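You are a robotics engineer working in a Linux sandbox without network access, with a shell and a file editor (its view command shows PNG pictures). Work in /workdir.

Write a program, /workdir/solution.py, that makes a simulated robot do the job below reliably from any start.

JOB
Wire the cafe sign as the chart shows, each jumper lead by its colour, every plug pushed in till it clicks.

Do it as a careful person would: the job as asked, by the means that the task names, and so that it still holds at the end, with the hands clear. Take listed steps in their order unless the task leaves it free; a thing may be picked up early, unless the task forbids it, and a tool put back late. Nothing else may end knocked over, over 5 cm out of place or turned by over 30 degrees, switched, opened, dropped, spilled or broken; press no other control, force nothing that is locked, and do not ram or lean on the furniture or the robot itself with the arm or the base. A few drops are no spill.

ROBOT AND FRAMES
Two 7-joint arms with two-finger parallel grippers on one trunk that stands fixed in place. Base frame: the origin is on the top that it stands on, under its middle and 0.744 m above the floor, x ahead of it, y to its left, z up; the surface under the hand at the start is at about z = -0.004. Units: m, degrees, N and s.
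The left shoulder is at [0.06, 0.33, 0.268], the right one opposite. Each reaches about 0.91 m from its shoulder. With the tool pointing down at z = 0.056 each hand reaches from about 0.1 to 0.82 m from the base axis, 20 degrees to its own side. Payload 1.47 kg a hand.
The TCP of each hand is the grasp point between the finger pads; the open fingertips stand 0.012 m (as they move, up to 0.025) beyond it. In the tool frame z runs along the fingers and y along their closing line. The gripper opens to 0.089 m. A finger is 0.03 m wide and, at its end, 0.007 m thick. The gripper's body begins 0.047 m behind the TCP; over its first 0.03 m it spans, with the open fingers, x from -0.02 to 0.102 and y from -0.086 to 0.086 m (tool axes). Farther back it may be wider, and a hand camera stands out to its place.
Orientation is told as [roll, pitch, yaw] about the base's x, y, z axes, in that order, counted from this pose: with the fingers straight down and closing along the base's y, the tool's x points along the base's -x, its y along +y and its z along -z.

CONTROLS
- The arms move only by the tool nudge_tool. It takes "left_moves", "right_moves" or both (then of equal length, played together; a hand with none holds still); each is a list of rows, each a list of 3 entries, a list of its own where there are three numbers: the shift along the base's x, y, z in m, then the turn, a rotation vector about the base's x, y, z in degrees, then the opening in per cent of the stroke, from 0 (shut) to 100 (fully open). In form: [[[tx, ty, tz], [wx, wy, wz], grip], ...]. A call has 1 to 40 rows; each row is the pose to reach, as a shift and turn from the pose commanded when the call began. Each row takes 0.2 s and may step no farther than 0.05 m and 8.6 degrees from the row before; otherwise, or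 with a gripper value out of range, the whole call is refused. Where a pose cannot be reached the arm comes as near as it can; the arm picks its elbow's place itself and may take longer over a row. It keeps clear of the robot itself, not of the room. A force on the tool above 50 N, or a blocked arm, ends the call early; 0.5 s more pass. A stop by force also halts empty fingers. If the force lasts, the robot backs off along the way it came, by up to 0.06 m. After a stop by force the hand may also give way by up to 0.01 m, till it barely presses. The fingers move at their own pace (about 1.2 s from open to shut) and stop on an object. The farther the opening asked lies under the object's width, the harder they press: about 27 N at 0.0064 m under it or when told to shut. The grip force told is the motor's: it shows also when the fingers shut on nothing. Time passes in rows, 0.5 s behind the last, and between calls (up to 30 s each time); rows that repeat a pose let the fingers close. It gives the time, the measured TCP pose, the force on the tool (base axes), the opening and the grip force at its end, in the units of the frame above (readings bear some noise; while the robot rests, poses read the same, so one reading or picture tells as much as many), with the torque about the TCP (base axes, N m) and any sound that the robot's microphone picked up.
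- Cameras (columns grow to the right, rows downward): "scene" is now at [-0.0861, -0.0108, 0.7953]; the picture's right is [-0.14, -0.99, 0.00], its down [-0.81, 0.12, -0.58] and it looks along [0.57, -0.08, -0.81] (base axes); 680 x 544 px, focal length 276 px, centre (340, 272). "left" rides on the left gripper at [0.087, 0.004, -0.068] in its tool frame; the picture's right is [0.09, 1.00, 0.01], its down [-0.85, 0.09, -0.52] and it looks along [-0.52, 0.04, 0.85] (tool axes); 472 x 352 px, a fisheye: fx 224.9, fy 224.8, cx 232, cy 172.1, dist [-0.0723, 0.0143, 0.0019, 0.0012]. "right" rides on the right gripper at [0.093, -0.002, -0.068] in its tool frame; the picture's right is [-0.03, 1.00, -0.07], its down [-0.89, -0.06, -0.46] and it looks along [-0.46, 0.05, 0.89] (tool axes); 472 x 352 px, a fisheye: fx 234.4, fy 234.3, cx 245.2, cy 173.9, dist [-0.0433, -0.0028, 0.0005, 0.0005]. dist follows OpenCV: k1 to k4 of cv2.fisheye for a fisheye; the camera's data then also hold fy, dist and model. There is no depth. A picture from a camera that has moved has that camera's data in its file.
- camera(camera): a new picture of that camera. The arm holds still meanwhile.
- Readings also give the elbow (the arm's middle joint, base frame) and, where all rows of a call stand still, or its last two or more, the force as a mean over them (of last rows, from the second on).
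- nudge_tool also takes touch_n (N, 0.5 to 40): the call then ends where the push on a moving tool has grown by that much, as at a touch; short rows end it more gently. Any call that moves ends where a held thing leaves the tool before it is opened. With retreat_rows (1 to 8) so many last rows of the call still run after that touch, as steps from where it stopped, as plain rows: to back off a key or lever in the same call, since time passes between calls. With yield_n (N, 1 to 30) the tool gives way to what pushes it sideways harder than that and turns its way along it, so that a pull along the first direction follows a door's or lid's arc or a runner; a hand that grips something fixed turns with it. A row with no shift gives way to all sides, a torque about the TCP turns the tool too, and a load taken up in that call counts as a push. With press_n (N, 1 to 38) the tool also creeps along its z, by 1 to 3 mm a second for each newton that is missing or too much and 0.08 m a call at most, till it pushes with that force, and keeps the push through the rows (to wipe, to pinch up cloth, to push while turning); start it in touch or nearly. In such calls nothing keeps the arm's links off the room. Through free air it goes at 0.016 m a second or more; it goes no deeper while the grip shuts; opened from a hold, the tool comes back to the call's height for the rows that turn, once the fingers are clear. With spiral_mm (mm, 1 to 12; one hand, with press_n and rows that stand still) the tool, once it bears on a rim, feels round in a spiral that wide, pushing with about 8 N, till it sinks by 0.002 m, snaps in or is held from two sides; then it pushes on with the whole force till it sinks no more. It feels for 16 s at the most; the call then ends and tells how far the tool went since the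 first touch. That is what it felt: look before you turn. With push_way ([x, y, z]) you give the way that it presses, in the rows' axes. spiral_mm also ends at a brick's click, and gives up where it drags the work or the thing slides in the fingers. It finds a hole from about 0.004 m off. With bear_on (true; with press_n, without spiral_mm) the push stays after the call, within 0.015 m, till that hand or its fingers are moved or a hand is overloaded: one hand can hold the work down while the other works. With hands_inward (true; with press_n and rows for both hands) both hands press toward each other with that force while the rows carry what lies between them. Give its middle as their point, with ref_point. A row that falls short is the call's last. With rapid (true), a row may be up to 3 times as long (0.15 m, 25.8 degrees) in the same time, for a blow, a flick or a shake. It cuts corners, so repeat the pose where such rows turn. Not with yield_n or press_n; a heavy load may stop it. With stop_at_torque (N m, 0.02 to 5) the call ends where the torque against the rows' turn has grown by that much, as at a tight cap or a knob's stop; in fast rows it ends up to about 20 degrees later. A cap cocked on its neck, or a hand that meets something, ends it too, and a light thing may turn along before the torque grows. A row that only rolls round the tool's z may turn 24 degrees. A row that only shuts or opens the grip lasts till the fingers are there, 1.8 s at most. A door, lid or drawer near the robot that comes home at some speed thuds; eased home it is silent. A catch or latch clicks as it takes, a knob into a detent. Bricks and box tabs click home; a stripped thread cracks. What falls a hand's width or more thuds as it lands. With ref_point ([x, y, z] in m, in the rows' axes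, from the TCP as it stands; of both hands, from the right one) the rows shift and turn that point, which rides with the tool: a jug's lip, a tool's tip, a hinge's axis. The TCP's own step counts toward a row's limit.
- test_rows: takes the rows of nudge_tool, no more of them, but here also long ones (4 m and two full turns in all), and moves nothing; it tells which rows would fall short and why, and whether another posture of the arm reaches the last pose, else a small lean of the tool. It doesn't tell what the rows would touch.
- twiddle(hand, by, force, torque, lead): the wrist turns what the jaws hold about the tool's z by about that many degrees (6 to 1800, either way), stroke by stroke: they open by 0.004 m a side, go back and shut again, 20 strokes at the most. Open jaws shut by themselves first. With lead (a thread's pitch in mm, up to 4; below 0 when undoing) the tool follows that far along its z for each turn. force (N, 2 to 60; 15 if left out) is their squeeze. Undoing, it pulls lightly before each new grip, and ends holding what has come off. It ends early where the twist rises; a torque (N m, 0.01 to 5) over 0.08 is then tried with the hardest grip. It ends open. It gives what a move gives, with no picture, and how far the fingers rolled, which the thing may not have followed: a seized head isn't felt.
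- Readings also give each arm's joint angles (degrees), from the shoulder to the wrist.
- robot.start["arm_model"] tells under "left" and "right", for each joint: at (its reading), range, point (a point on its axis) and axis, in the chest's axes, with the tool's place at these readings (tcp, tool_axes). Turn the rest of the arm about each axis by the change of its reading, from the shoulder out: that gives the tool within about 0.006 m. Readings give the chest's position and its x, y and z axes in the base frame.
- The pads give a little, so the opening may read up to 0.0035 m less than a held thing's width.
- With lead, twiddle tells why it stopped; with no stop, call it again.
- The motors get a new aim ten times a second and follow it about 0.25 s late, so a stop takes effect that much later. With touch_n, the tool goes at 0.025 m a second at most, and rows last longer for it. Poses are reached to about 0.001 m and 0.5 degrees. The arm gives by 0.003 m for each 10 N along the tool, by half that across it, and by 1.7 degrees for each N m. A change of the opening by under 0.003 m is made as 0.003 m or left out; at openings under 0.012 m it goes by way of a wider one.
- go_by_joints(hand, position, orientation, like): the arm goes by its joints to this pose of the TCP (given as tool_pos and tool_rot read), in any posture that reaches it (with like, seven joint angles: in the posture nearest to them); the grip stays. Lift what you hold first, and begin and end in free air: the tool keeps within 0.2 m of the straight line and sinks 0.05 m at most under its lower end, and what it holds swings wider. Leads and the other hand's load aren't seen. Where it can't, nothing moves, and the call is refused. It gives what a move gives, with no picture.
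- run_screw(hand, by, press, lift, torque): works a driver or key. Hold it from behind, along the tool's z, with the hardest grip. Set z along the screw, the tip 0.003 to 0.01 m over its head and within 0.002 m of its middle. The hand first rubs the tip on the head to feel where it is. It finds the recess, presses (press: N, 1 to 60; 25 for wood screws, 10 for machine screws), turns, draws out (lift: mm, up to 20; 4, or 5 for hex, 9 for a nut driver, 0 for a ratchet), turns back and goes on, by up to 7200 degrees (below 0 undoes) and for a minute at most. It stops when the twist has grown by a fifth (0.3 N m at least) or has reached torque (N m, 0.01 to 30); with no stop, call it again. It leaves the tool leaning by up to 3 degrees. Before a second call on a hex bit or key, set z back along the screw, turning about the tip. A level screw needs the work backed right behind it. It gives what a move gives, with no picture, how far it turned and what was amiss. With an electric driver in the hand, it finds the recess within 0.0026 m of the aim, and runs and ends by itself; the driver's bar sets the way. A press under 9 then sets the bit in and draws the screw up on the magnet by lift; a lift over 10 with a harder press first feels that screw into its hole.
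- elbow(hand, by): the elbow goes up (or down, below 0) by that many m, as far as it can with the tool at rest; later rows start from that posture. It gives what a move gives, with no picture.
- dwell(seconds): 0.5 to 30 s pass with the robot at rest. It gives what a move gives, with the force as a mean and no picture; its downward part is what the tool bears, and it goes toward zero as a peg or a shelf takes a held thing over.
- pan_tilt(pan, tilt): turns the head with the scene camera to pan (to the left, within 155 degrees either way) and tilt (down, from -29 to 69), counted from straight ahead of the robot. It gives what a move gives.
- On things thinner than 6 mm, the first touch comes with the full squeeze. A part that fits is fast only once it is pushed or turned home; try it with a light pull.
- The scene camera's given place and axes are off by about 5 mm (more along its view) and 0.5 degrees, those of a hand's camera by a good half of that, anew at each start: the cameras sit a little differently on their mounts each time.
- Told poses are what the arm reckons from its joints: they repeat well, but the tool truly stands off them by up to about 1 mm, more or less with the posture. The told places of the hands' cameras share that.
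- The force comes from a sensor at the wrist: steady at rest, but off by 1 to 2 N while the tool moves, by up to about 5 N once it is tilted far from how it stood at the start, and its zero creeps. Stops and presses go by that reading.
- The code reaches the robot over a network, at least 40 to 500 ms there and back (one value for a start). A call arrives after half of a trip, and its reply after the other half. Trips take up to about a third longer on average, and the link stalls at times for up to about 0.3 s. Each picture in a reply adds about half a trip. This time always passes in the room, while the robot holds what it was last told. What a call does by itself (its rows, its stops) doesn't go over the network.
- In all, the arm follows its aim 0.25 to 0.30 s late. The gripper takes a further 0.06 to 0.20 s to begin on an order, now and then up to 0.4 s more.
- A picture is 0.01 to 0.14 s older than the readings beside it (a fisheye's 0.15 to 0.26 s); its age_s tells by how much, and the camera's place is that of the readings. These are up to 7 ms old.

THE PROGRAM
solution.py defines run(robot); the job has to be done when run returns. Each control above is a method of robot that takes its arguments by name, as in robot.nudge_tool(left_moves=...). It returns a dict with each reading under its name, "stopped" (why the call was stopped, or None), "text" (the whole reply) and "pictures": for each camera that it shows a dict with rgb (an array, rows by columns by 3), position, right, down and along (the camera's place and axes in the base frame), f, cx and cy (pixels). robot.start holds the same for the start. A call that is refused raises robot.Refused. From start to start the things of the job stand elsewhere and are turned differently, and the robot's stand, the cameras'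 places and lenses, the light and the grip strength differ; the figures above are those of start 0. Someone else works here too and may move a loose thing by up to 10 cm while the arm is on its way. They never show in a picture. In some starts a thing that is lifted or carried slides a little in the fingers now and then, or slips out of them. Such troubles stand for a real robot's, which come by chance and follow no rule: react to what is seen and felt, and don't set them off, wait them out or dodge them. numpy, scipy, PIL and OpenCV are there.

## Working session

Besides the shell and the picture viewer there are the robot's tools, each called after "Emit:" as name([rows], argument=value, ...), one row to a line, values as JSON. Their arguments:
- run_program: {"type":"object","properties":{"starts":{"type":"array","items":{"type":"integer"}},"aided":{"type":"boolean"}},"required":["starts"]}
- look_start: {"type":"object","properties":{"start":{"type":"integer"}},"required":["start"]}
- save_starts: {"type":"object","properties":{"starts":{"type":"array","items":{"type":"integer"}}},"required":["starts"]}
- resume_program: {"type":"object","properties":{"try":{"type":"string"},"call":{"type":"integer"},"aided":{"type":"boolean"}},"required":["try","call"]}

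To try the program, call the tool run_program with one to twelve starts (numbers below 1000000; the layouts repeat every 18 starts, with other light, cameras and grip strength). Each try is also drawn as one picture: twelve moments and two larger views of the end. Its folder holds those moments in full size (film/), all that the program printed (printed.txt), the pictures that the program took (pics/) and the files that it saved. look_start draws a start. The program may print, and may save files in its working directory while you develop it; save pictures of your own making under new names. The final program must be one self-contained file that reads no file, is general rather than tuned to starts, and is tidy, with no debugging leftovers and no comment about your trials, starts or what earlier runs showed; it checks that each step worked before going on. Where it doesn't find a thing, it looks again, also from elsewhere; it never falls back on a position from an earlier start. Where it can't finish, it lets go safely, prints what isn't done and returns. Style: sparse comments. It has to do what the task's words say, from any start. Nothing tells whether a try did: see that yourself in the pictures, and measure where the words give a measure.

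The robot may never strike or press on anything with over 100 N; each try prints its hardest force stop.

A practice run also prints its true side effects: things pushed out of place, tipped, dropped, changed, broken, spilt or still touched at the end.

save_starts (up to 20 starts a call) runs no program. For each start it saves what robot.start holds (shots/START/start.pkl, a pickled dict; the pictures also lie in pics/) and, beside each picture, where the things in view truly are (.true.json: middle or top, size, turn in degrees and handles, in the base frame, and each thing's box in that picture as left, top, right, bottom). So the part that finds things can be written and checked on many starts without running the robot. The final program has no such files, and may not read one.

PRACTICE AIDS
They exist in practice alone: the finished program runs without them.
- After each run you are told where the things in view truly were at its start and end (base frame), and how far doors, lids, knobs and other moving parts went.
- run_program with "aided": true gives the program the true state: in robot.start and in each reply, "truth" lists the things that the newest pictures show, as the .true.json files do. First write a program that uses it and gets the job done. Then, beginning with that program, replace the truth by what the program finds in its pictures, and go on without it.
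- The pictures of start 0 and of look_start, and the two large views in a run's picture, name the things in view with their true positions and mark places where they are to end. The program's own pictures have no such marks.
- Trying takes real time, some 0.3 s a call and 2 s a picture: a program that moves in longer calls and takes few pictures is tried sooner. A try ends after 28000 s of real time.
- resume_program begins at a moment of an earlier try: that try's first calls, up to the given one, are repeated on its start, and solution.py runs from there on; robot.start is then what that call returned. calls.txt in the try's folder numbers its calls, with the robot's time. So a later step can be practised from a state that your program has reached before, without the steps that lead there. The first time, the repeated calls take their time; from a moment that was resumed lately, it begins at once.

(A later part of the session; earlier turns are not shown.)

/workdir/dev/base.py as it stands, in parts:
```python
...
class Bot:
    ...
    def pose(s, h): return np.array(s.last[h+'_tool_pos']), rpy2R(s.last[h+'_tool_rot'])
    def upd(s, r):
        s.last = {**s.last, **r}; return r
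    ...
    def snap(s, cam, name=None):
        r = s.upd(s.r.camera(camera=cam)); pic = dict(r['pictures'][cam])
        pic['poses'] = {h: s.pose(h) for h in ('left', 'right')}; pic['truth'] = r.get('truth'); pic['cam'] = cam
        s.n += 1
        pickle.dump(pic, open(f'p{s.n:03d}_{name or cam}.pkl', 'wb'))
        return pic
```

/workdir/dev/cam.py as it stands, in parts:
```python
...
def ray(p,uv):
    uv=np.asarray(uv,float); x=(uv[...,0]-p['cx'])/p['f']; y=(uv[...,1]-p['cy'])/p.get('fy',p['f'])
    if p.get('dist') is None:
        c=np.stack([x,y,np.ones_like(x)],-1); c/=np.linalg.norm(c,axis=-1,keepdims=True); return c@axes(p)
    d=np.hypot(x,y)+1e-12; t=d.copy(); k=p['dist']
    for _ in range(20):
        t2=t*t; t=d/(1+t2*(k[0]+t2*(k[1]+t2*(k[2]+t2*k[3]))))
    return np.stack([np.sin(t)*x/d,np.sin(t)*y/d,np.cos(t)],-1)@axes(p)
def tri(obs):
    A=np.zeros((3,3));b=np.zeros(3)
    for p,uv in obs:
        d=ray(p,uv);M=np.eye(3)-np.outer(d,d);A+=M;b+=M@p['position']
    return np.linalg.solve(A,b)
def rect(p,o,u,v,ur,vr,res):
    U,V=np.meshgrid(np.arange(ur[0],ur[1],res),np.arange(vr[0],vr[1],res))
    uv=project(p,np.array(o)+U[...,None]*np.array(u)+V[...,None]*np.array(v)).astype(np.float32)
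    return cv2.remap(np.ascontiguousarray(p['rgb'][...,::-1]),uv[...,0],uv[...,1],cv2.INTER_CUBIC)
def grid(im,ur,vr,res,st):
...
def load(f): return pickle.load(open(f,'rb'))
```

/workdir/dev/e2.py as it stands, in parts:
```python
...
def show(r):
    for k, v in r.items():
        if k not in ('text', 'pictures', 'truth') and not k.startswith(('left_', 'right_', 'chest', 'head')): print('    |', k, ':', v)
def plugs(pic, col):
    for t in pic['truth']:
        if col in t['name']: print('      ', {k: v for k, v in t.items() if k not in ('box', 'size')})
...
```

View /workdir/tmp/a.png

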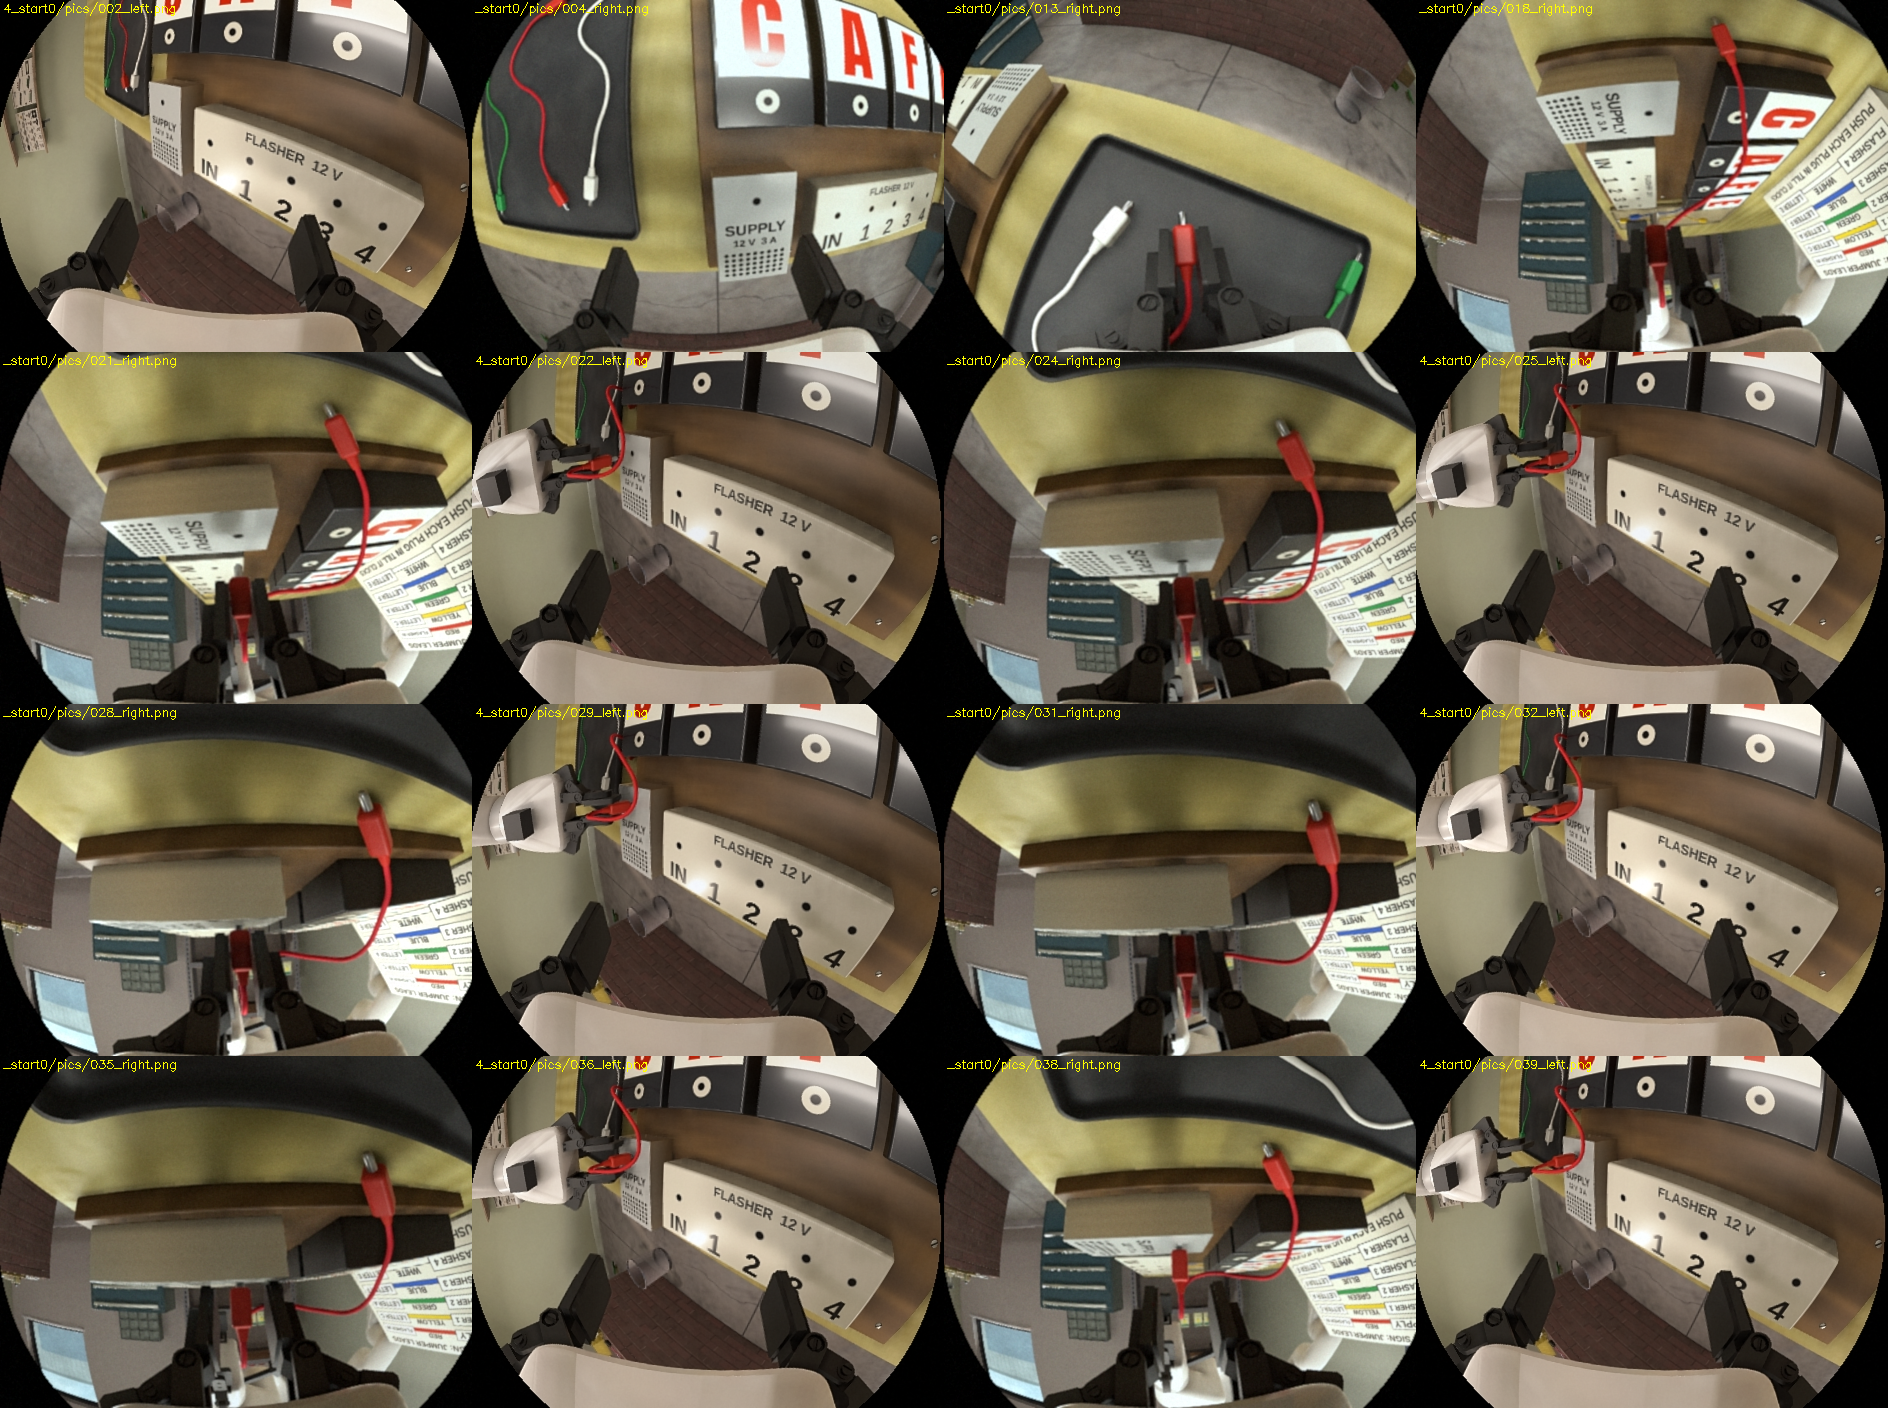

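```bash
cd /workdir && cat runs/004_start0/calls.txt | tr '\n' ';'; python3 - <<'E'
import sys,glob; sys.path[:0]=['dev']
from cam import *
for f in sorted(glob.glob('runs/004_start0/p*.pkl'))[-6:]:
    print(f,load(f)['poses']['right'][0])
E
cat > dev/e4.py <<'E'
def run(robot):
    b = Bot(robot); h = 'right'; b.grip[h] = 0
    for k in range(16):
        r = b.upd(robot.nudge_tool(right_moves=[[[0, 0, -0.0015], [0, 0, 0], 0]]*3))
        print(r['right_tool_pos'], r['right_tool_rot'], r['right_contact_force'], r['right_ft_torque'], r['right_opening']); show(r)
        if r['right_contact_force'][2] > 38: break
    plugs(b.snap(h), 'red'); b.snap('left')
    for k in range(8):
        r = b.upd(robot.nudge_tool(right_moves=[[[0, 0, 0.002], [0, 0, 0], 0]]*3))
        print(r['right_tool_pos'], r['right_tool_rot'], r['right_contact_force'], r['right_ft_torque'], r['right_opening']); show(r)
    plugs(b.snap(h), 'red'); b.snap('left')
E
(cat dev/base.py; sed '/^def run/,$d' dev/e2.py; cat dev/e4.py) > solution.py
```

```text
1 2.2 s nudge_tool;2 2.3 s camera;3 4.4 s nudge_tool;4 4.5 s camera;5 6.2 s nudge_tool;6 8.7 s go_by_joints;7 10.7 s nudge_tool;8 13.4 s nudge_tool;9 15.0 s nudge_tool;10 16.4 s nudge_tool;11 16.6 s camera;12 17.9 s nudge_tool;13 21.1 s nudge_tool;14 25.1 s nudge_tool;15 25.2 s camera;16 26.3 s nudge_tool;17 26.4 s camera;18 26.6 s camera;19 27.6 s nudge_tool;20 27.7 s camera;21 27.8 s camera;22 39.6 s nudge_tool;23 39.7 s camera;24 39.9 s camera;25 42.8 s nudge_tool;26 42.9 s camera;27 43.0 s camera;28 44.7 s nudge_tool;29 44.9 s camera;30 45.0 s camera;31 46.3 s nudge_tool;32 46.4 s camera;33 46.5 s camera;34 46.7 s camera;runs/004_start0/p012_left.pkl [ 0.5568 -0.2112  0.0701]
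runs/004_start0/p013_right.pkl [ 0.5565 -0.2113  0.0701]
runs/004_start0/p014_left.pkl [ 0.5565 -0.2113  0.0701]
runs/004_start0/p015_right.pkl [ 0.555  -0.2469  0.1005]
runs/004_start0/p016_left.pkl [ 0.555  -0.2469  0.1005]
runs/004_start0/p017_scene.pkl [ 0.555  -0.2469  0.1005]
```

Emit:
resume_program(try="runs/004_start0", call=21, aided=true)

```text
start 0: the program ran to its end; ended at 58 s after 28 calls; force stops 0; side effects: jumper red a is still touched; picture: runs/005_start0/film.png
truly, at the start (base frame, m): red jumper lead middle [0.431, -0.412, 0.003]; red jumper plug middle [0.553, -0.383, 0.007], turned 114.0 degrees; red jumper plug middle [0.343, -0.374, 0.007], turned 13.0 degrees; yellow jumper lead middle [0.513, 0.329, 0.003]; yellow jumper plug middle [0.635, 0.301, 0.007], turned 74.0 degrees; yellow jumper plug middle [0.4, 0.375, 0.007], turned 62.0 degrees; green jumper lead middle [0.442, -0.482, 0.003]; green jumper plug middle [0.561, -0.504, 0.007], turned 71.0 degrees; green jumper plug middle [0.32, -0.467, 0.007], turned 74.0 degrees; blue jumper lead middle [0.481, 0.236, 0.003]; blue jumper plug middle [0.602, 0.267, 0.007], turned 104.0 degrees; blue jumper plug middle [0.36, 0.229, 0.007], turned 83.0 degrees; white jumper lead middle [0.42, -0.32, 0.003]; white jumper plug middle [0.547, -0.337, 0.007], turned 74.0 degrees; white jumper plug middle [0.299, -0.311, 0.007], turned 105.0 degrees; black parts tray middle [0.434, -0.399, 0.003], turned 87.0 degrees
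truly, at the end (base frame, m): red jumper lead middle [0.515, -0.176, 0.07]; red jumper plug middle [0.556, -0.186, 0.064], turned 1.0 degrees; red jumper plug middle [0.493, -0.246, 0.01], turned 50.0 degrees; yellow jumper lead middle [0.513, 0.329, 0.003]; yellow jumper plug middle [0.635, 0.301, 0.007], turned 74.0 degrees; yellow jumper plug middle [0.4, 0.375, 0.007], turned 62.0 degrees; green jumper lead middle [0.442, -0.482, 0.003]; green jumper plug middle [0.561, -0.504, 0.007], turned 71.0 degrees; green jumper plug middle [0.32, -0.467, 0.007], turned 74.0 degrees; blue jumper lead middle [0.481, 0.236, 0.003]; blue jumper plug middle [0.36, 0.229, 0.007], turned 83.0 degrees; white jumper lead middle [0.42, -0.315, 0.003]; white jumper plug middle [0.545, -0.336, 0.007], turned 70.0 degrees; white jumper plug middle [0.299, -0.31, 0.007], turned 107.0 degrees; cafe sign board middle [0.506, -0.046, 0.019], turned 91.0 degrees; black parts tray middle [0.434, -0.399, 0.003], turned 87.0 degrees
 a turn about the tool's z of : [130.0, -220.0]
       {'name': 'red jumper lead', 'centre': [0.516, -0.178, 0.07], 'corners': [[0.558, -0.19, 0.099], [0.548, -0.142, 0.072], [0.474, -0.194, 0.064], [0.483, -0.234, 0.021]], 'top_z': 0.104}
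       {'name': 'red jumper plug', 'centre': [0.557, -0.188, 0.063], 'yaw': 1.0, 'tilt': 6, 'foot_top_z': [0.041, 0.085]}
       {'name': 'red jumper plug', 'centre': [0.493, -0.246, 0.01], 'yaw': 50.0, 'tilt': 54, 'foot_top_z': [-0.009, 0.028]}
[0.5571, -0.2099, 0.078] [-0.3, -39.1, 90.4] [-7.7, -2.4, 27.2] [0.48, 0.32, 0.22] 0.0127
    | stopped : None
    | t : 48.9
    | right joints allow a turn about the tool's z of : [130.0, -220.0]
[0.557, -0.2097, 0.0781] [-0.3, -38.8, 90.3] [-5.7, -2.0, 23.4] [0.38, 0.3, 0.21] 0.0127
    | stopped : None
    | t : 50.1
    | right joints allow a turn about the tool's z of : [130.0, -220.0]
[0.557, -0.2096, 0.0782] [-0.3, -38.6, 90.2] [-4.4, -1.5, 19.3] [0.29, 0.21, 0.15] 0.0127
    | stopped : None
    | t : 51.3
    | right joints allow a turn about the tool's z of : [130.0, -220.0]
[0.5569, -0.2094, 0.0783] [-0.4, -38.4, 90.1] [-2.6, -1.4, 15.0] [0.22, 0.14, 0.1] 0.0127
    | stopped : None
    | t : 52.5
    | right joints allow a turn about the tool's z of : [130.0, -220.0]
[0.5567, -0.2093, 0.0783] [-0.4, -38.1, 90.1] [-0.7, -1.3, 10.6] [0.1, 0.06, 0.06] 0.0124
    | stopped : None
    | t : 53.7
    | right joints allow a turn about the tool's z of : [130.0, -220.0]
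[0.5559, -0.2078, 0.0771] [-0.3, -37.9, 90.0] [0.8, -0.5, 4.8] [0.0, 0.04, 0.05] 0.0124
    | stopped : None
    | t : 54.9
    | right joints allow a turn about the tool's z of : [130.0, -220.0]
[0.556, -0.2074, 0.0772] [-0.1, -37.7, 90.0] [0.4, -1.1, 0.9] [-0.12, 0.06, 0.06] 0.0124
    | stopped : None
    | t : 56.2
    | right joints allow a turn about the tool's z of : [130.0, -220.0]
[0.556, -0.2073, 0.0791] [-0.2, -37.8, 90.0] [0.4, 0.3, 0.2] [-0.06, 0.04, 0.05] 0.0124
    | stopped : None
    | t : 57.4
    | right joints allow a turn about the tool's z of : [130.0, -220.0]
       {'name': 'red jumper lead', 'centre': [0.515, -0.176, 0.07], 'corners': [[0.557, -0.186, 0.1], [0.547, -0.14, 0.071], [0.474, -0.194, 0.063], [0.483, -0.234, 0.021]], 'top_z': 0.105}
       {'name': 'red jumper plug', 'centre': [0.556, -0.186, 0.064], 'yaw': 1.0, 'tilt': 5, 'foot_top_z': [0.042, 0.086]}
       {'name': 'red jumper plug', 'centre': [0.493, -0.246, 0.01], 'yaw': 50.0, 'tilt': 54, 'foot_top_z': [-0.009, 0.028]}
```

```bash
cd /workdir && grep -v -e "jumper lead" -e "joints allow" -e "stopped : None" -e "| t :" runs/005_start0/printed.txt | cut -c1-330; python3 - <<'E'
import sys,glob; sys.path[:0]=['dev']
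from cam import *
fs=sorted(glob.glob('runs/004_start0/p*.pkl'))
ims=[]
for f in [fs[6],fs[14]]+sorted(glob.glob('runs/005_start0/p*right.pkl')):
    p=load(f); ims.append(cv2.resize(p['rgb'][170:290,200:280,::-1],None,fx=5,fy=5,interpolation=cv2.INTER_CUBIC))
cv2.imwrite('tmp/a.png',np.hstack(ims))
print(tri([(load(fs[1]),(758-472,195)),(load(fs[3]),(1649-1416,113)),(load(fs[4]),(238,536-352))]))
E
```

```text
[0.5554, -0.2073, 0.0859] [-0.3, -37.8, 89.9] [0.6, 0.5, -0.2] [-0.05, 0.07, 0.06] 0.0124
[0.5557, -0.2072, 0.0839] [-0.3, -37.9, 89.9] [0.2, 0.8, 0.5] [-0.03, 0.05, 0.05] 0.0124
[0.5559, -0.2073, 0.0837] [-0.3, -37.9, 89.9] [0.3, 0.6, 2.6] [0.01, 0.05, 0.04] 0.0124
[0.556, -0.2075, 0.0836] [-0.2, -38.2, 90.0] [-1.8, 0.3, 7.3] [0.13, 0.14, 0.09] 0.0124
[0.556, -0.2075, 0.0836] [-0.2, -38.3, 90.0] [-2.6, 0.5, 9.5] [0.14, 0.19, 0.12] 0.0124
[0.5561, -0.2076, 0.0835] [-0.2, -38.4, 90.0] [-3.6, 0.3, 11.7] [0.18, 0.2, 0.12] 0.0124
[0.5562, -0.2078, 0.0834] [-0.2, -38.6, 90.1] [-4.8, 0.1, 15.5] [0.28, 0.26, 0.15] 0.0124
[0.5561, -0.2078, 0.0834] [-0.3, -38.7, 90.1] [-4.2, 0.2, 17.0] [0.31, 0.23, 0.15] 0.0124
[0.5565, -0.208, 0.0833] [-0.2, -38.9, 90.3] [-4.9, 0.3, 20.6] [0.42, 0.32, 0.2] 0.0124
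[0.5569, -0.208, 0.0832] [-0.2, -39.0, 90.3] [-6.2, 0.2, 22.8] [0.46, 0.32, 0.19] 0.0124
[0.5573, -0.2082, 0.083] [-0.3, -39.2, 90.4] [-6.1, 0.2, 26.5] [0.53, 0.35, 0.2] 0.0127
[0.5576, -0.2083, 0.083] [-0.3, -39.3, 90.4] [-6.7, 0.0, 28.7] [0.51, 0.36, 0.2] 0.0127
[0.5566, -0.2097, 0.0782] [-0.3, -38.8, 90.3] [-5.9, -1.9, 21.8] [0.41, 0.26, 0.19] 0.0124
[0.557, -0.2098, 0.0781] [-0.1, -39.0, 90.3] [-8.2, -2.4, 25.3] [0.44, 0.36, 0.24] 0.0124
[0.5569, -0.2099, 0.0781] [-0.3, -39.0, 90.4] [-7.6, -2.1, 27.0] [0.44, 0.32, 0.22] 0.0124
[0.5571, -0.21, 0.0779] [-0.3, -39.3, 90.5] [-8.8, -2.7, 30.9] [0.55, 0.39, 0.27] 0.0127
       {'name': 'red jumper plug', 'centre': [0.557, -0.188, 0.063], 'yaw': 1.0, 'tilt': 6, 'foot_top_z': [0.041, 0.085]}
       {'name': 'red jumper plug', 'centre': [0.493, -0.246, 0.01], 'yaw': 50.0, 'tilt': 54, 'foot_top_z': [-0.009, 0.028]}
[0.5571, -0.2099, 0.078] [-0.3, -39.1, 90.4] [-7.7, -2.4, 27.2] [0.48, 0.32, 0.22] 0.0127
[0.557, -0.2097, 0.0781] [-0.3, -38.8, 90.3] [-5.7, -2.0, 23.4] [0.38, 0.3, 0.21] 0.0127
[0.557, -0.2096, 0.0782] [-0.3, -38.6, 90.2] [-4.4, -1.5, 19.3] [0.29, 0.21, 0.15] 0.0127
[0.5569, -0.2094, 0.0783] [-0.4, -38.4, 90.1] [-2.6, -1.4, 15.0] [0.22, 0.14, 0.1] 0.0127
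[0.5567, -0.2093, 0.0783] [-0.4, -38.1, 90.1] [-0.7, -1.3, 10.6] [0.1, 0.06, 0.06] 0.0124
[0.5559, -0.2078, 0.0771] [-0.3, -37.9, 90.0] [0.8, -0.5, 4.8] [0.0, 0.04, 0.05] 0.0124
[0.556, -0.2074, 0.0772] [-0.1, -37.7, 90.0] [0.4, -1.1, 0.9] [-0.12, 0.06, 0.06] 0.0124
[0.556, -0.2073, 0.0791] [-0.2, -37.8, 90.0] [0.4, 0.3, 0.2] [-0.06, 0.04, 0.05] 0.0124
       {'name': 'red jumper plug', 'centre': [0.556, -0.186, 0.064], 'yaw': 1.0, 'tilt': 5, 'foot_top_z': [0.042, 0.086]}
       {'name': 'red jumper plug', 'centre': [0.493, -0.246, 0.01], 'yaw': 50.0, 'tilt': 54, 'foot_top_z': [-0.009, 0.028]}
[ 0.55335857 -0.18101219  0.04144714]
```

View /workdir/tmp/a.png

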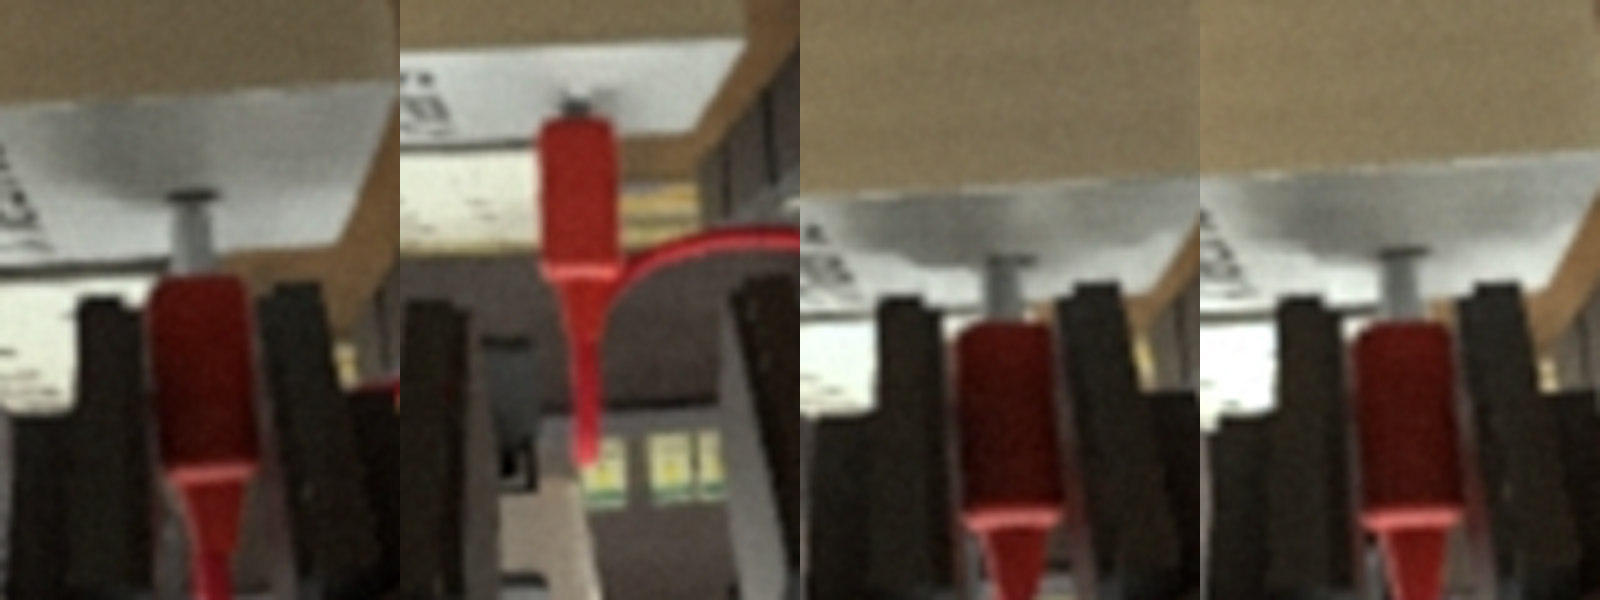

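```bash
cd /workdir && cat > dev/e4.py <<'E'
def line(r):
    print(r['right_tool_pos'], r['right_tool_rot'], r['right_contact_force'], r['right_ft_torque'], r['right_opening']); show(r)
def run(robot):
    b = Bot(robot); h = 'right'; b.grip[h] = 0
    tip = b.pose(h)[1] @ np.array([0.0091, 0, 0.0459])
    line(b.upd(robot.nudge_tool(right_moves=[[[0, 0, 0], [0, 0, 0], 0]]*10, press_n=8, spiral_mm=5, push_way=[0, 0, -1], ref_point=tip.tolist())))
    plugs(b.snap(h), 'red')
    line(b.upd(robot.nudge_tool(right_moves=[[[0, 0, 0], [0, 0, 0], 0]]*3)))
    for k in range(18):
        r = b.upd(robot.nudge_tool(right_moves=[[[0, 0, -0.0015], [0, 0, 0], 0]]*3)); line(r)
        if r['right_contact_force'][2] > 34 or 'click' in r['text']: break
    plugs(b.snap(h), 'red'); b.snap('left')
    for k in range(12):
        r = b.upd(robot.nudge_tool(right_moves=[[[0, 0, 0.002], [0, 0, 0], 0]]*3)); line(r)
    plugs(b.snap(h), 'red'); b.snap('left')
E
(cat dev/base.py; sed '/^def run/,$d' dev/e2.py; cat dev/e4.py) > solution.py
```

```text
(no output)
```

Emit:
resume_program(try="runs/004_start0", call=21, aided=true)

```text
start 0: the program ran to its end; ended at 78 s after 32 calls; force stops 0; side effects: jumper red a is still touched; picture: runs/006_start0/film.png
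truly, at the start (base frame, m): red jumper lead middle [0.431, -0.412, 0.003]; red jumper plug middle [0.553, -0.383, 0.007], turned 114.0 degrees; red jumper plug middle [0.343, -0.374, 0.007], turned 13.0 degrees; yellow jumper lead middle [0.513, 0.329, 0.003]; yellow jumper plug middle [0.635, 0.301, 0.007], turned 74.0 degrees; yellow jumper plug middle [0.4, 0.375, 0.007], turned 62.0 degrees; green jumper lead middle [0.442, -0.482, 0.003]; green jumper plug middle [0.561, -0.504, 0.007], turned 71.0 degrees; green jumper plug middle [0.32, -0.467, 0.007], turned 74.0 degrees; blue jumper lead middle [0.481, 0.236, 0.003]; blue jumper plug middle [0.602, 0.267, 0.007], turned 104.0 degrees; blue jumper plug middle [0.36, 0.229, 0.007], turned 83.0 degrees; white jumper lead middle [0.42, -0.32, 0.003]; white jumper plug middle [0.547, -0.337, 0.007], turned 74.0 degrees; white jumper plug middle [0.299, -0.311, 0.007], turned 105.0 degrees; black parts tray middle [0.434, -0.399, 0.003], turned 87.0 degrees
truly, at the end (base frame, m): red jumper lead middle [0.515, -0.18, 0.073]; red jumper plug middle [0.559, -0.187, 0.067], turned 0.0 degrees; red jumper plug middle [0.492, -0.247, 0.009], turned 52.0 degrees; yellow jumper lead middle [0.513, 0.329, 0.003]; yellow jumper plug middle [0.635, 0.301, 0.007], turned 74.0 degrees; yellow jumper plug middle [0.4, 0.375, 0.007], turned 62.0 degrees; green jumper lead middle [0.442, -0.482, 0.003]; green jumper plug middle [0.561, -0.504, 0.007], turned 71.0 degrees; green jumper plug middle [0.32, -0.467, 0.007], turned 74.0 degrees; blue jumper lead middle [0.481, 0.236, 0.003]; blue jumper plug middle [0.36, 0.229, 0.007], turned 83.0 degrees; white jumper lead middle [0.42, -0.315, 0.003]; white jumper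 plug middle [0.545, -0.336, 0.007], turned 70.0 degrees; white jumper plug middle [0.299, -0.31, 0.007], turned 107.0 degrees; cafe sign board middle [0.506, -0.046, 0.019], turned 91.0 degrees; black parts tray middle [0.434, -0.399, 0.003], turned 87.0 degrees
 | t : 65.2
    | right joints allow a turn about the tool's z of : [130.0, -220.0]
[0.5595, -0.2114, 0.0714] [0.0, -38.8, 90.1] [-9.8, -0.9, 22.2] [0.33, 0.31, 0.4] 0.0149
    | stopped : None
    | t : 66.5
    | right joints allow a turn about the tool's z of : [130.0, -220.0]
[0.5593, -0.2114, 0.0714] [0.0, -38.7, 90.1] [-8.1, -0.9, 18.6] [-0.18, 0.51, 0.46] 0.0143
    | stopped : None
    | t : 67.7
    | right joints allow a turn about the tool's z of : [130.0, -220.0]
[0.5585, -0.2112, 0.0713] [-0.1, -38.6, 90.0] [-7.0, -1.5, 13.8] [0.19, 0.36, 0.28] 0.0143
    | stopped : None
    | t : 68.9
    | right joints allow a turn about the tool's z of : [130.0, -220.0]
[0.5577, -0.2111, 0.0713] [0.0, -38.3, 89.9] [-6.4, -1.3, 10.1] [0.1, 0.26, 0.28] 0.014
    | stopped : None
    | t : 70.1
    | right joints allow a turn about the tool's z of : [130.0, -220.0]
[0.5566, -0.2107, 0.0713] [0.1, -38.1, 89.9] [-7.1, -1.2, 7.3] [0.08, 0.3, 0.28] 0.0132
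    | stopped : None
    | t : 71.3
    | right joints allow a turn about the tool's z of : [130.0, -220.0]
[0.5566, -0.2106, 0.0714] [0.5, -38.0, 89.5] [-6.2, -1.0, 1.9] [-0.04, 0.26, 0.24] 0.0132
    | stopped : None
    | t : 72.5
    | right joints allow a turn about the tool's z of : [130.0, -220.0]
[0.5566, -0.2105, 0.0715] [0.5, -37.8, 89.5] [-5.5, -0.7, 0.1] [-0.14, 0.22, 0.21] 0.0127
    | stopped : None
    | t : 73.7
    | right joints allow a turn about the tool's z of : [130.0, -220.0]
[0.5562, -0.2104, 0.0718] [0.5, -37.6, 89.4] [-4.0, -0.5, -4.0] [-0.2, 0.19, 0.19] 0.0127
    | stopped : None
    | t : 75.0
    | right joints allow a turn about the tool's z of : [130.0, -220.0]
[0.5557, -0.2103, 0.072] [0.4, -37.3, 89.3] [-2.2, -0.9, -8.0] [-0.33, 0.12, 0.12] 0.0127
    | stopped : None
    | t : 76.2
    | right joints allow a turn about the tool's z of : [130.0, -220.0]
[0.5593, -0.2101, 0.0798] [-0.3, -38.0, 89.6] [0.5, 0.4, -0.1] [-0.04, 0.05, 0.06] 0.0124
    | stopped : None
    | t : 77.4
    | right joints allow a turn about the tool's z of : [130.0, -220.0]
       {'name': 'red jumper lead', 'centre': [0.515, -0.18, 0.073], 'corners': [[0.56, -0.193, 0.103], [0.548, -0.145, 0.077], [0.472, -0.196, 0.063], [0.481, -0.235, 0.02]], 'top_z': 0.108}
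       {'name': 'red jumper plug', 'centre': [0.559, -0.187, 0.067], 'yaw': 0.0, 'tilt': 12, 'foot_top_z': [0.045, 0.089]}
       {'name': 'red jumper plug', 'centre': [0.492, -0.247, 0.009], 'yaw': 52.0, 'tilt': 56, 'foot_top_z': [-0.009, 0.027]}
```

```bash
cd /workdir && grep -v -e "jumper lead" -e "joints allow" -e "stopped : None" -e "| t :" runs/006_start0/printed.txt | cut -c1-330
```

```text
[0.5561, -0.206, 0.0788] [0.5, -38.8, 89.9] [-8.8, 3.0, 10.5] [0.24, 0.4, 0.25] 0.0124
    | the right tool went since the first touch : [0.0004, 0.0011, -0.005]
       {'name': 'red jumper plug', 'centre': [0.556, -0.185, 0.06], 'yaw': 1.0, 'tilt': 3, 'foot_top_z': [0.038, 0.081]}
       {'name': 'red jumper plug', 'centre': [0.493, -0.247, 0.01], 'yaw': 52.0, 'tilt': 55, 'foot_top_z': [-0.009, 0.028]}
[0.5562, -0.206, 0.0788] [0.5, -38.8, 89.9] [-9.0, 2.9, 10.0] [0.26, 0.37, 0.22] 0.0124
[0.5564, -0.2063, 0.0786] [0.3, -39.0, 90.0] [-8.9, 2.7, 13.2] [0.36, 0.39, 0.24] 0.0127
[0.5566, -0.2065, 0.0785] [0.3, -39.1, 90.0] [-10.0, 2.8, 15.4] [0.38, 0.41, 0.25] 0.0127
[0.5572, -0.2074, 0.0779] [0.3, -39.1, 90.0] [-9.8, 2.4, 16.3] [0.35, 0.41, 0.26] 0.0127
[0.5575, -0.2078, 0.0776] [0.2, -39.2, 90.0] [-10.1, 1.3, 18.6] [0.41, 0.45, 0.29] 0.0132
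[0.5585, -0.209, 0.0766] [0.1, -39.1, 90.1] [-10.0, 0.2, 19.9] [0.4, 0.42, 0.28] 0.0135
[0.5587, -0.2094, 0.0762] [0.0, -39.2, 90.1] [-10.2, -0.1, 21.2] [0.41, 0.44, 0.31] 0.0135
[0.5591, -0.21, 0.0755] [-0.1, -39.2, 90.1] [-9.9, -1.2, 22.6] [0.47, 0.44, 0.32] 0.014
[0.5592, -0.2102, 0.0754] [-0.2, -39.3, 90.2] [-11.1, -1.0, 25.2] [0.45, 0.43, 0.34] 0.014
[0.5594, -0.2105, 0.0751] [-0.2, -39.4, 90.3] [-11.7, -1.1, 26.9] [0.49, 0.45, 0.37] 0.014
[0.5595, -0.2111, 0.0735] [-0.3, -39.3, 90.3] [-11.1, -2.0, 27.8] [0.48, 0.46, 0.37] 0.0143
[0.5594, -0.2113, 0.0727] [-0.3, -39.4, 90.4] [-11.7, -2.2, 28.9] [0.48, 0.45, 0.38] 0.0143
[0.5595, -0.2114, 0.0714] [0.0, -39.2, 90.2] [-13.6, -1.5, 30.2] [0.28, 0.42, 0.34] 0.0143
[0.5596, -0.2114, 0.0714] [0.0, -39.0, 90.3] [-16.2, -1.9, 35.3] [0.44, 0.72, 0.57] 0.0149
       {'name': 'red jumper plug', 'centre': [0.558, -0.188, 0.058], 'yaw': 7.0, 'tilt': 17, 'foot_top_z': [0.036, 0.081]}
       {'name': 'red jumper plug', 'centre': [0.492, -0.247, 0.009], 'yaw': 52.0, 'tilt': 56, 'foot_top_z': [-0.009, 0.027]}
[0.5596, -0.2114, 0.0714] [0.0, -38.9, 90.2] [-11.2, -1.6, 29.8] [0.35, 0.45, 0.42] 0.0149
[0.5596, -0.2114, 0.0714] [-0.1, -38.8, 90.2] [-9.5, -1.0, 26.2] [0.01, 0.58, 0.32] 0.0149
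[0.5595, -0.2114, 0.0714] [0.0, -38.8, 90.1] [-9.8, -0.9, 22.2] [0.33, 0.31, 0.4] 0.0149
[0.5593, -0.2114, 0.0714] [0.0, -38.7, 90.1] [-8.1, -0.9, 18.6] [-0.18, 0.51, 0.46] 0.0143
[0.5585, -0.2112, 0.0713] [-0.1, -38.6, 90.0] [-7.0, -1.5, 13.8] [0.19, 0.36, 0.28] 0.0143
[0.5577, -0.2111, 0.0713] [0.0, -38.3, 89.9] [-6.4, -1.3, 10.1] [0.1, 0.26, 0.28] 0.014
[0.5566, -0.2107, 0.0713] [0.1, -38.1, 89.9] [-7.1, -1.2, 7.3] [0.08, 0.3, 0.28] 0.0132
[0.5566, -0.2106, 0.0714] [0.5, -38.0, 89.5] [-6.2, -1.0, 1.9] [-0.04, 0.26, 0.24] 0.0132
[0.5566, -0.2105, 0.0715] [0.5, -37.8, 89.5] [-5.5, -0.7, 0.1] [-0.14, 0.22, 0.21] 0.0127
[0.5562, -0.2104, 0.0718] [0.5, -37.6, 89.4] [-4.0, -0.5, -4.0] [-0.2, 0.19, 0.19] 0.0127
[0.5557, -0.2103, 0.072] [0.4, -37.3, 89.3] [-2.2, -0.9, -8.0] [-0.33, 0.12, 0.12] 0.0127
[0.5593, -0.2101, 0.0798] [-0.3, -38.0, 89.6] [0.5, 0.4, -0.1] [-0.04, 0.05, 0.06] 0.0124
       {'name': 'red jumper plug', 'centre': [0.559, -0.187, 0.067], 'yaw': 0.0, 'tilt': 12, 'foot_top_z': [0.045, 0.089]}
       {'name': 'red jumper plug', 'centre': [0.492, -0.247, 0.009], 'yaw': 52.0, 'tilt': 56, 'foot_top_z': [-0.009, 0.027]}
```

```bash
cd /workdir && cat > dev/e4.py <<'E'
def line(r):
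    print(r['t'], r['right_tool_pos'], r['right_tool_rot'], r['right_contact_force'], r['right_ft_torque'], r['right_opening']); show(r)
def run(robot):
    b = Bot(robot); h = 'right'; b.grip[h] = 0
    tip = b.pose(h)[1] @ np.array([0.0091, 0, 0.0459])
    f0 = np.array(robot.start['right_contact_force'])
    r = b.upd(robot.nudge_tool(right_moves=[[[0, 0, 0], [0, 0, 0], 0]]*10, press_n=8, spiral_mm=5, push_way=[0, 0, -1], ref_point=tip.tolist())); line(r)
    for k in range(26):
        f = np.array(r['right_contact_force']) - f0
        dz = -0.0015 if np.hypot(*f[:2]) < 2.5 else 0
        r = b.upd(robot.nudge_tool(right_moves=[[[f[0]*0.00025, f[1]*0.00025, dz], [0, 0, 0], 0]]*3)); line(r)
        if k % 3 == 0: plugs(b.snap(h), 'red')
        if r['right_contact_force'][2] > 36 or 'click' in r['text']: break
    plugs(b.snap(h), 'red'); b.snap('left')
    print('\n'*3000)
E
(cat dev/base.py; sed '/^def run/,$d' dev/e2.py; cat dev/e4.py) > solution.py
```

```text
(no output)
```

Emit:
resume_program(try="runs/004_start0", call=21, aided=true)

```text
start 0: the program ran to its end; ended at 78 s after 37 calls; force stops 0; side effects: chaser board is still touched; jumper red a is still touched; picture: runs/007_start0/film.png
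truly, at the start (base frame, m): red jumper lead middle [0.431, -0.412, 0.003]; red jumper plug middle [0.553, -0.383, 0.007], turned 114.0 degrees; red jumper plug middle [0.343, -0.374, 0.007], turned 13.0 degrees; yellow jumper lead middle [0.513, 0.329, 0.003]; yellow jumper plug middle [0.635, 0.301, 0.007], turned 74.0 degrees; yellow jumper plug middle [0.4, 0.375, 0.007], turned 62.0 degrees; green jumper lead middle [0.442, -0.482, 0.003]; green jumper plug middle [0.561, -0.504, 0.007], turned 71.0 degrees; green jumper plug middle [0.32, -0.467, 0.007], turned 74.0 degrees; blue jumper lead middle [0.481, 0.236, 0.003]; blue jumper plug middle [0.602, 0.267, 0.007], turned 104.0 degrees; blue jumper plug middle [0.36, 0.229, 0.007], turned 83.0 degrees; white jumper lead middle [0.42, -0.32, 0.003]; white jumper plug middle [0.547, -0.337, 0.007], turned 74.0 degrees; white jumper plug middle [0.299, -0.311, 0.007], turned 105.0 degrees; black parts tray middle [0.434, -0.399, 0.003], turned 87.0 degrees
truly, at the end (base frame, m): red jumper lead middle [0.513, -0.175, 0.064]; red jumper plug middle [0.555, -0.184, 0.054], turned 0.0 degrees; red jumper plug middle [0.493, -0.247, 0.01], turned 53.0 degrees; yellow jumper lead middle [0.513, 0.329, 0.003]; yellow jumper plug middle [0.635, 0.301, 0.007], turned 74.0 degrees; yellow jumper plug middle [0.4, 0.375, 0.007], turned 62.0 degrees; green jumper lead middle [0.442, -0.482, 0.003]; green jumper plug middle [0.32, -0.467, 0.007], turned 74.0 degrees; blue jumper lead middle [0.481, 0.236, 0.003]; blue jumper plug middle [0.36, 0.229, 0.007], turned 83.0 degrees; white jumper lead middle [0.42, -0.315, 0.003]; white jumper plug middle [0.545, -0.336, 0.007], turned 70.0 degrees; white jumper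 plug middle [0.299, -0.31, 0.007], turned 107.0 degrees; cafe sign board middle [0.506, -0.046, 0.019], turned 91.0 degrees; black parts tray middle [0.434, -0.399, 0.003], turned 87.0 degrees; beige parts tray middle [0.492, 0.309, 0.003], turned 88.0 degrees
```

```bash
cd /workdir && grep -v -e "jumper lead" -e "joints allow" -e "stopped : None" -e "| t :" -e '^$' -e "-0.24[67]" runs/007_start0/printed.txt | cut -c1-330
```

```text
45.3 [0.5561, -0.206, 0.0788] [0.4, -38.9, 90.0] [-8.0, 3.8, 9.7] [0.29, 0.36, 0.22] 0.0124
    | the right tool went since the first touch : [0.0004, 0.0011, -0.005]
46.5 [0.5559, -0.206, 0.0788] [0.1, -38.8, 90.0] [-5.4, 3.1, 8.7] [0.29, 0.26, 0.16] 0.0124
       {'name': 'red jumper plug', 'centre': [0.555, -0.185, 0.06], 'yaw': 0.0, 'tilt': 3, 'foot_top_z': [0.038, 0.081]}
47.9 [0.5556, -0.2063, 0.0784] [-0.4, -38.6, 90.0] [-2.3, 2.2, 7.3] [0.2, 0.11, 0.08] 0.0124
49.1 [0.5556, -0.2063, 0.0784] [-0.5, -38.5, 90.0] [-1.6, 2.0, 6.9] [0.2, 0.13, 0.09] 0.0124
50.3 [0.5554, -0.2062, 0.0784] [-0.7, -38.5, 90.1] [0.5, 2.2, 5.7] [0.16, 0.05, 0.05] 0.0124
       {'name': 'red jumper plug', 'centre': [0.555, -0.185, 0.06], 'yaw': 0.0, 'tilt': 2, 'foot_top_z': [0.038, 0.081]}
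51.7 [0.5554, -0.2063, 0.0783] [-0.6, -38.6, 90.0] [-1.6, 0.7, 10.1] [0.2, 0.12, 0.08] 0.0124
52.9 [0.5554, -0.2064, 0.0783] [-0.6, -38.7, 90.1] [-2.6, 0.7, 12.4] [0.23, 0.17, 0.11] 0.0124
54.1 [0.5553, -0.2064, 0.0783] [-0.8, -38.7, 90.1] [-0.6, 0.8, 11.3] [0.21, 0.1, 0.09] 0.0124
       {'name': 'red jumper plug', 'centre': [0.555, -0.185, 0.06], 'yaw': 0.0, 'tilt': 2, 'foot_top_z': [0.038, 0.081]}
55.5 [0.5553, -0.2065, 0.0781] [-0.8, -38.9, 90.2] [-2.3, 0.5, 15.2] [0.31, 0.15, 0.11] 0.0124
56.7 [0.5551, -0.2065, 0.0781] [-1.1, -38.9, 90.2] [-0.3, 0.6, 14.4] [0.29, 0.07, 0.07] 0.0124
57.9 [0.5551, -0.2066, 0.078] [-1.1, -38.9, 90.3] [-0.9, 0.5, 15.8] [0.36, 0.1, 0.08] 0.0124
       {'name': 'red jumper plug', 'centre': [0.555, -0.185, 0.059], 'yaw': 0.0, 'tilt': 3, 'foot_top_z': [0.038, 0.081]}
59.3 [0.5551, -0.2065, 0.0777] [-1.1, -39.0, 90.3] [-1.5, 0.6, 18.1] [0.32, 0.13, 0.1] 0.0124
60.5 [0.5549, -0.2066, 0.0774] [-1.3, -39.1, 90.4] [-0.4, 0.6, 19.3] [0.38, 0.09, 0.09] 0.0124
61.7 [0.5547, -0.206, 0.0734] [-1.4, -38.9, 90.4] [1.2, 1.6, 16.0] [0.29, 0.01, 0.03] 0.0124
    | heard : snap
       {'name': 'red jumper plug', 'centre': [0.555, -0.185, 0.055], 'yaw': 0.0, 'tilt': 3, 'foot_top_z': [0.033, 0.076]}
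63.1 [0.5546, -0.2061, 0.0734] [-1.4, -39.0, 90.5] [0.5, 1.2, 17.6] [0.34, 0.02, 0.06] 0.0124
64.3 [0.5546, -0.2061, 0.0734] [-1.4, -39.0, 90.5] [-0.5, 1.5, 20.2] [0.28, 0.05, 0.08] 0.0124
65.5 [0.5546, -0.2061, 0.0733] [-1.4, -39.1, 90.5] [-3.1, 0.0, 24.9] [0.3, 0.13, 0.14] 0.0124
       {'name': 'red jumper plug', 'centre': [0.555, -0.185, 0.055], 'yaw': 0.0, 'tilt': 3, 'foot_top_z': [0.033, 0.076]}
66.9 [0.5546, -0.2061, 0.0733] [-1.4, -39.1, 90.5] [0.1, 1.3, 23.6] [0.33, 0.16, 0.11] 0.0124
68.1 [0.5546, -0.2061, 0.0733] [-1.4, -39.1, 90.5] [-1.5, 0.2, 26.0] [0.33, 0.17, 0.13] 0.0124
69.3 [0.5546, -0.2061, 0.0732] [-1.5, -39.4, 90.6] [-3.7, 0.2, 30.0] [0.44, 0.18, 0.15] 0.0124
       {'name': 'red jumper plug', 'centre': [0.555, -0.185, 0.055], 'yaw': 0.0, 'tilt': 3, 'foot_top_z': [0.033, 0.076]}
70.7 [0.5546, -0.2061, 0.0731] [-1.6, -39.4, 90.6] [-0.5, 1.4, 29.1] [0.44, 0.2, 0.13] 0.0124
71.9 [0.5545, -0.2061, 0.0731] [-1.8, -39.5, 90.6] [0.8, 1.4, 30.3] [0.44, 0.16, 0.09] 0.0124
73.1 [0.5547, -0.206, 0.0723] [-1.6, -39.7, 90.6] [-3.5, 0.3, 33.8] [0.58, 0.19, 0.13] 0.0124
       {'name': 'red jumper plug', 'centre': [0.555, -0.184, 0.054], 'yaw': 0.0, 'tilt': 1, 'foot_top_z': [0.033, 0.076]}
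74.6 [0.5546, -0.2058, 0.0722] [-1.8, -39.6, 90.6] [-0.2, 1.2, 32.1] [0.56, 0.2, 0.12] 0.0124
75.8 [0.5545, -0.2058, 0.0721] [-2.0, -39.7, 90.7] [0.8, 1.2, 33.3] [0.57, 0.13, 0.04] 0.0124
77.0 [0.5544, -0.2055, 0.0714] [-1.7, -39.5, 90.5] [-0.7, 1.9, 37.1] [0.36, 0.3, 0.02] 0.0124
       {'name': 'red jumper plug', 'centre': [0.555, -0.184, 0.054], 'yaw': 0.0, 'tilt': 1, 'foot_top_z': [0.033, 0.076]}
       {'name': 'red jumper plug', 'centre': [0.555, -0.184, 0.054], 'yaw': 0.0, 'tilt': 1, 'foot_top_z': [0.033, 0.076]}
```

```bash
cd /workdir && python3 - <<'E'
import sys,glob; sys.path[:0]=['dev']
from cam import *
d=load('shots/0/start.pkl'); sc=d['pictures']['scene']; L=d['pictures']['left']
c,s=np.cos(np.radians(0.8)),np.sin(np.radians(0.8))
a=grid(rect(L,[0.506,-0.046,0.036],[-s,c,0],[c,s,0],(-0.2,0.2),(-0.16,0.16),0.0004),(-0.2,0.2),(-0.16,0.16),0.0004,0.02)
p=load('runs/002_start0/p001_chart.pkl')
def onz(p,uv,z):
    r=ray(p,uv); return p['position']+r*(z-p['position'][2])/r[2]
for uv in [(214,360),(421,329)]: print(onz(sc,uv,0.262))
for uv in [(250,406),(404,381),(262,326),(387,313)]: print(onz(sc,uv,-0.002))
for uv in [((820-661)/1.4,187/1.4),((1096-661)/1.4,207/1.4)]: print(onz(p,uv,0.0), onz(p,uv,0.02))
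b=cv2.resize(sc['rgb'][280:440,200:440,::-1],None,fx=4,fy=4,interpolation=cv2.INTER_CUBIC)
o=np.zeros((800,1960,3),np.uint8); o[:,:1000]=a[:800,:1000]; o[:640,1000:]=b
cv2.imwrite('tmp/a.png',o)
E
```

```text
[0.11884976 0.20543219 0.262     ]
[ 0.12315652 -0.21051531  0.262     ]
[ 0.08199216  0.20428835 -0.002     ]
[ 0.08482345 -0.21466654 -0.002     ]
[ 0.30764748  0.17716844 -0.002     ]
[ 0.29546535 -0.21866421 -0.002     ]
[ 0.26006622 -0.20919724  0.        ] [ 0.27037956 -0.19655993  0.02      ]
[0.25711163 0.21780018 0.        ] [0.26757469 0.20880093 0.02      ]
```

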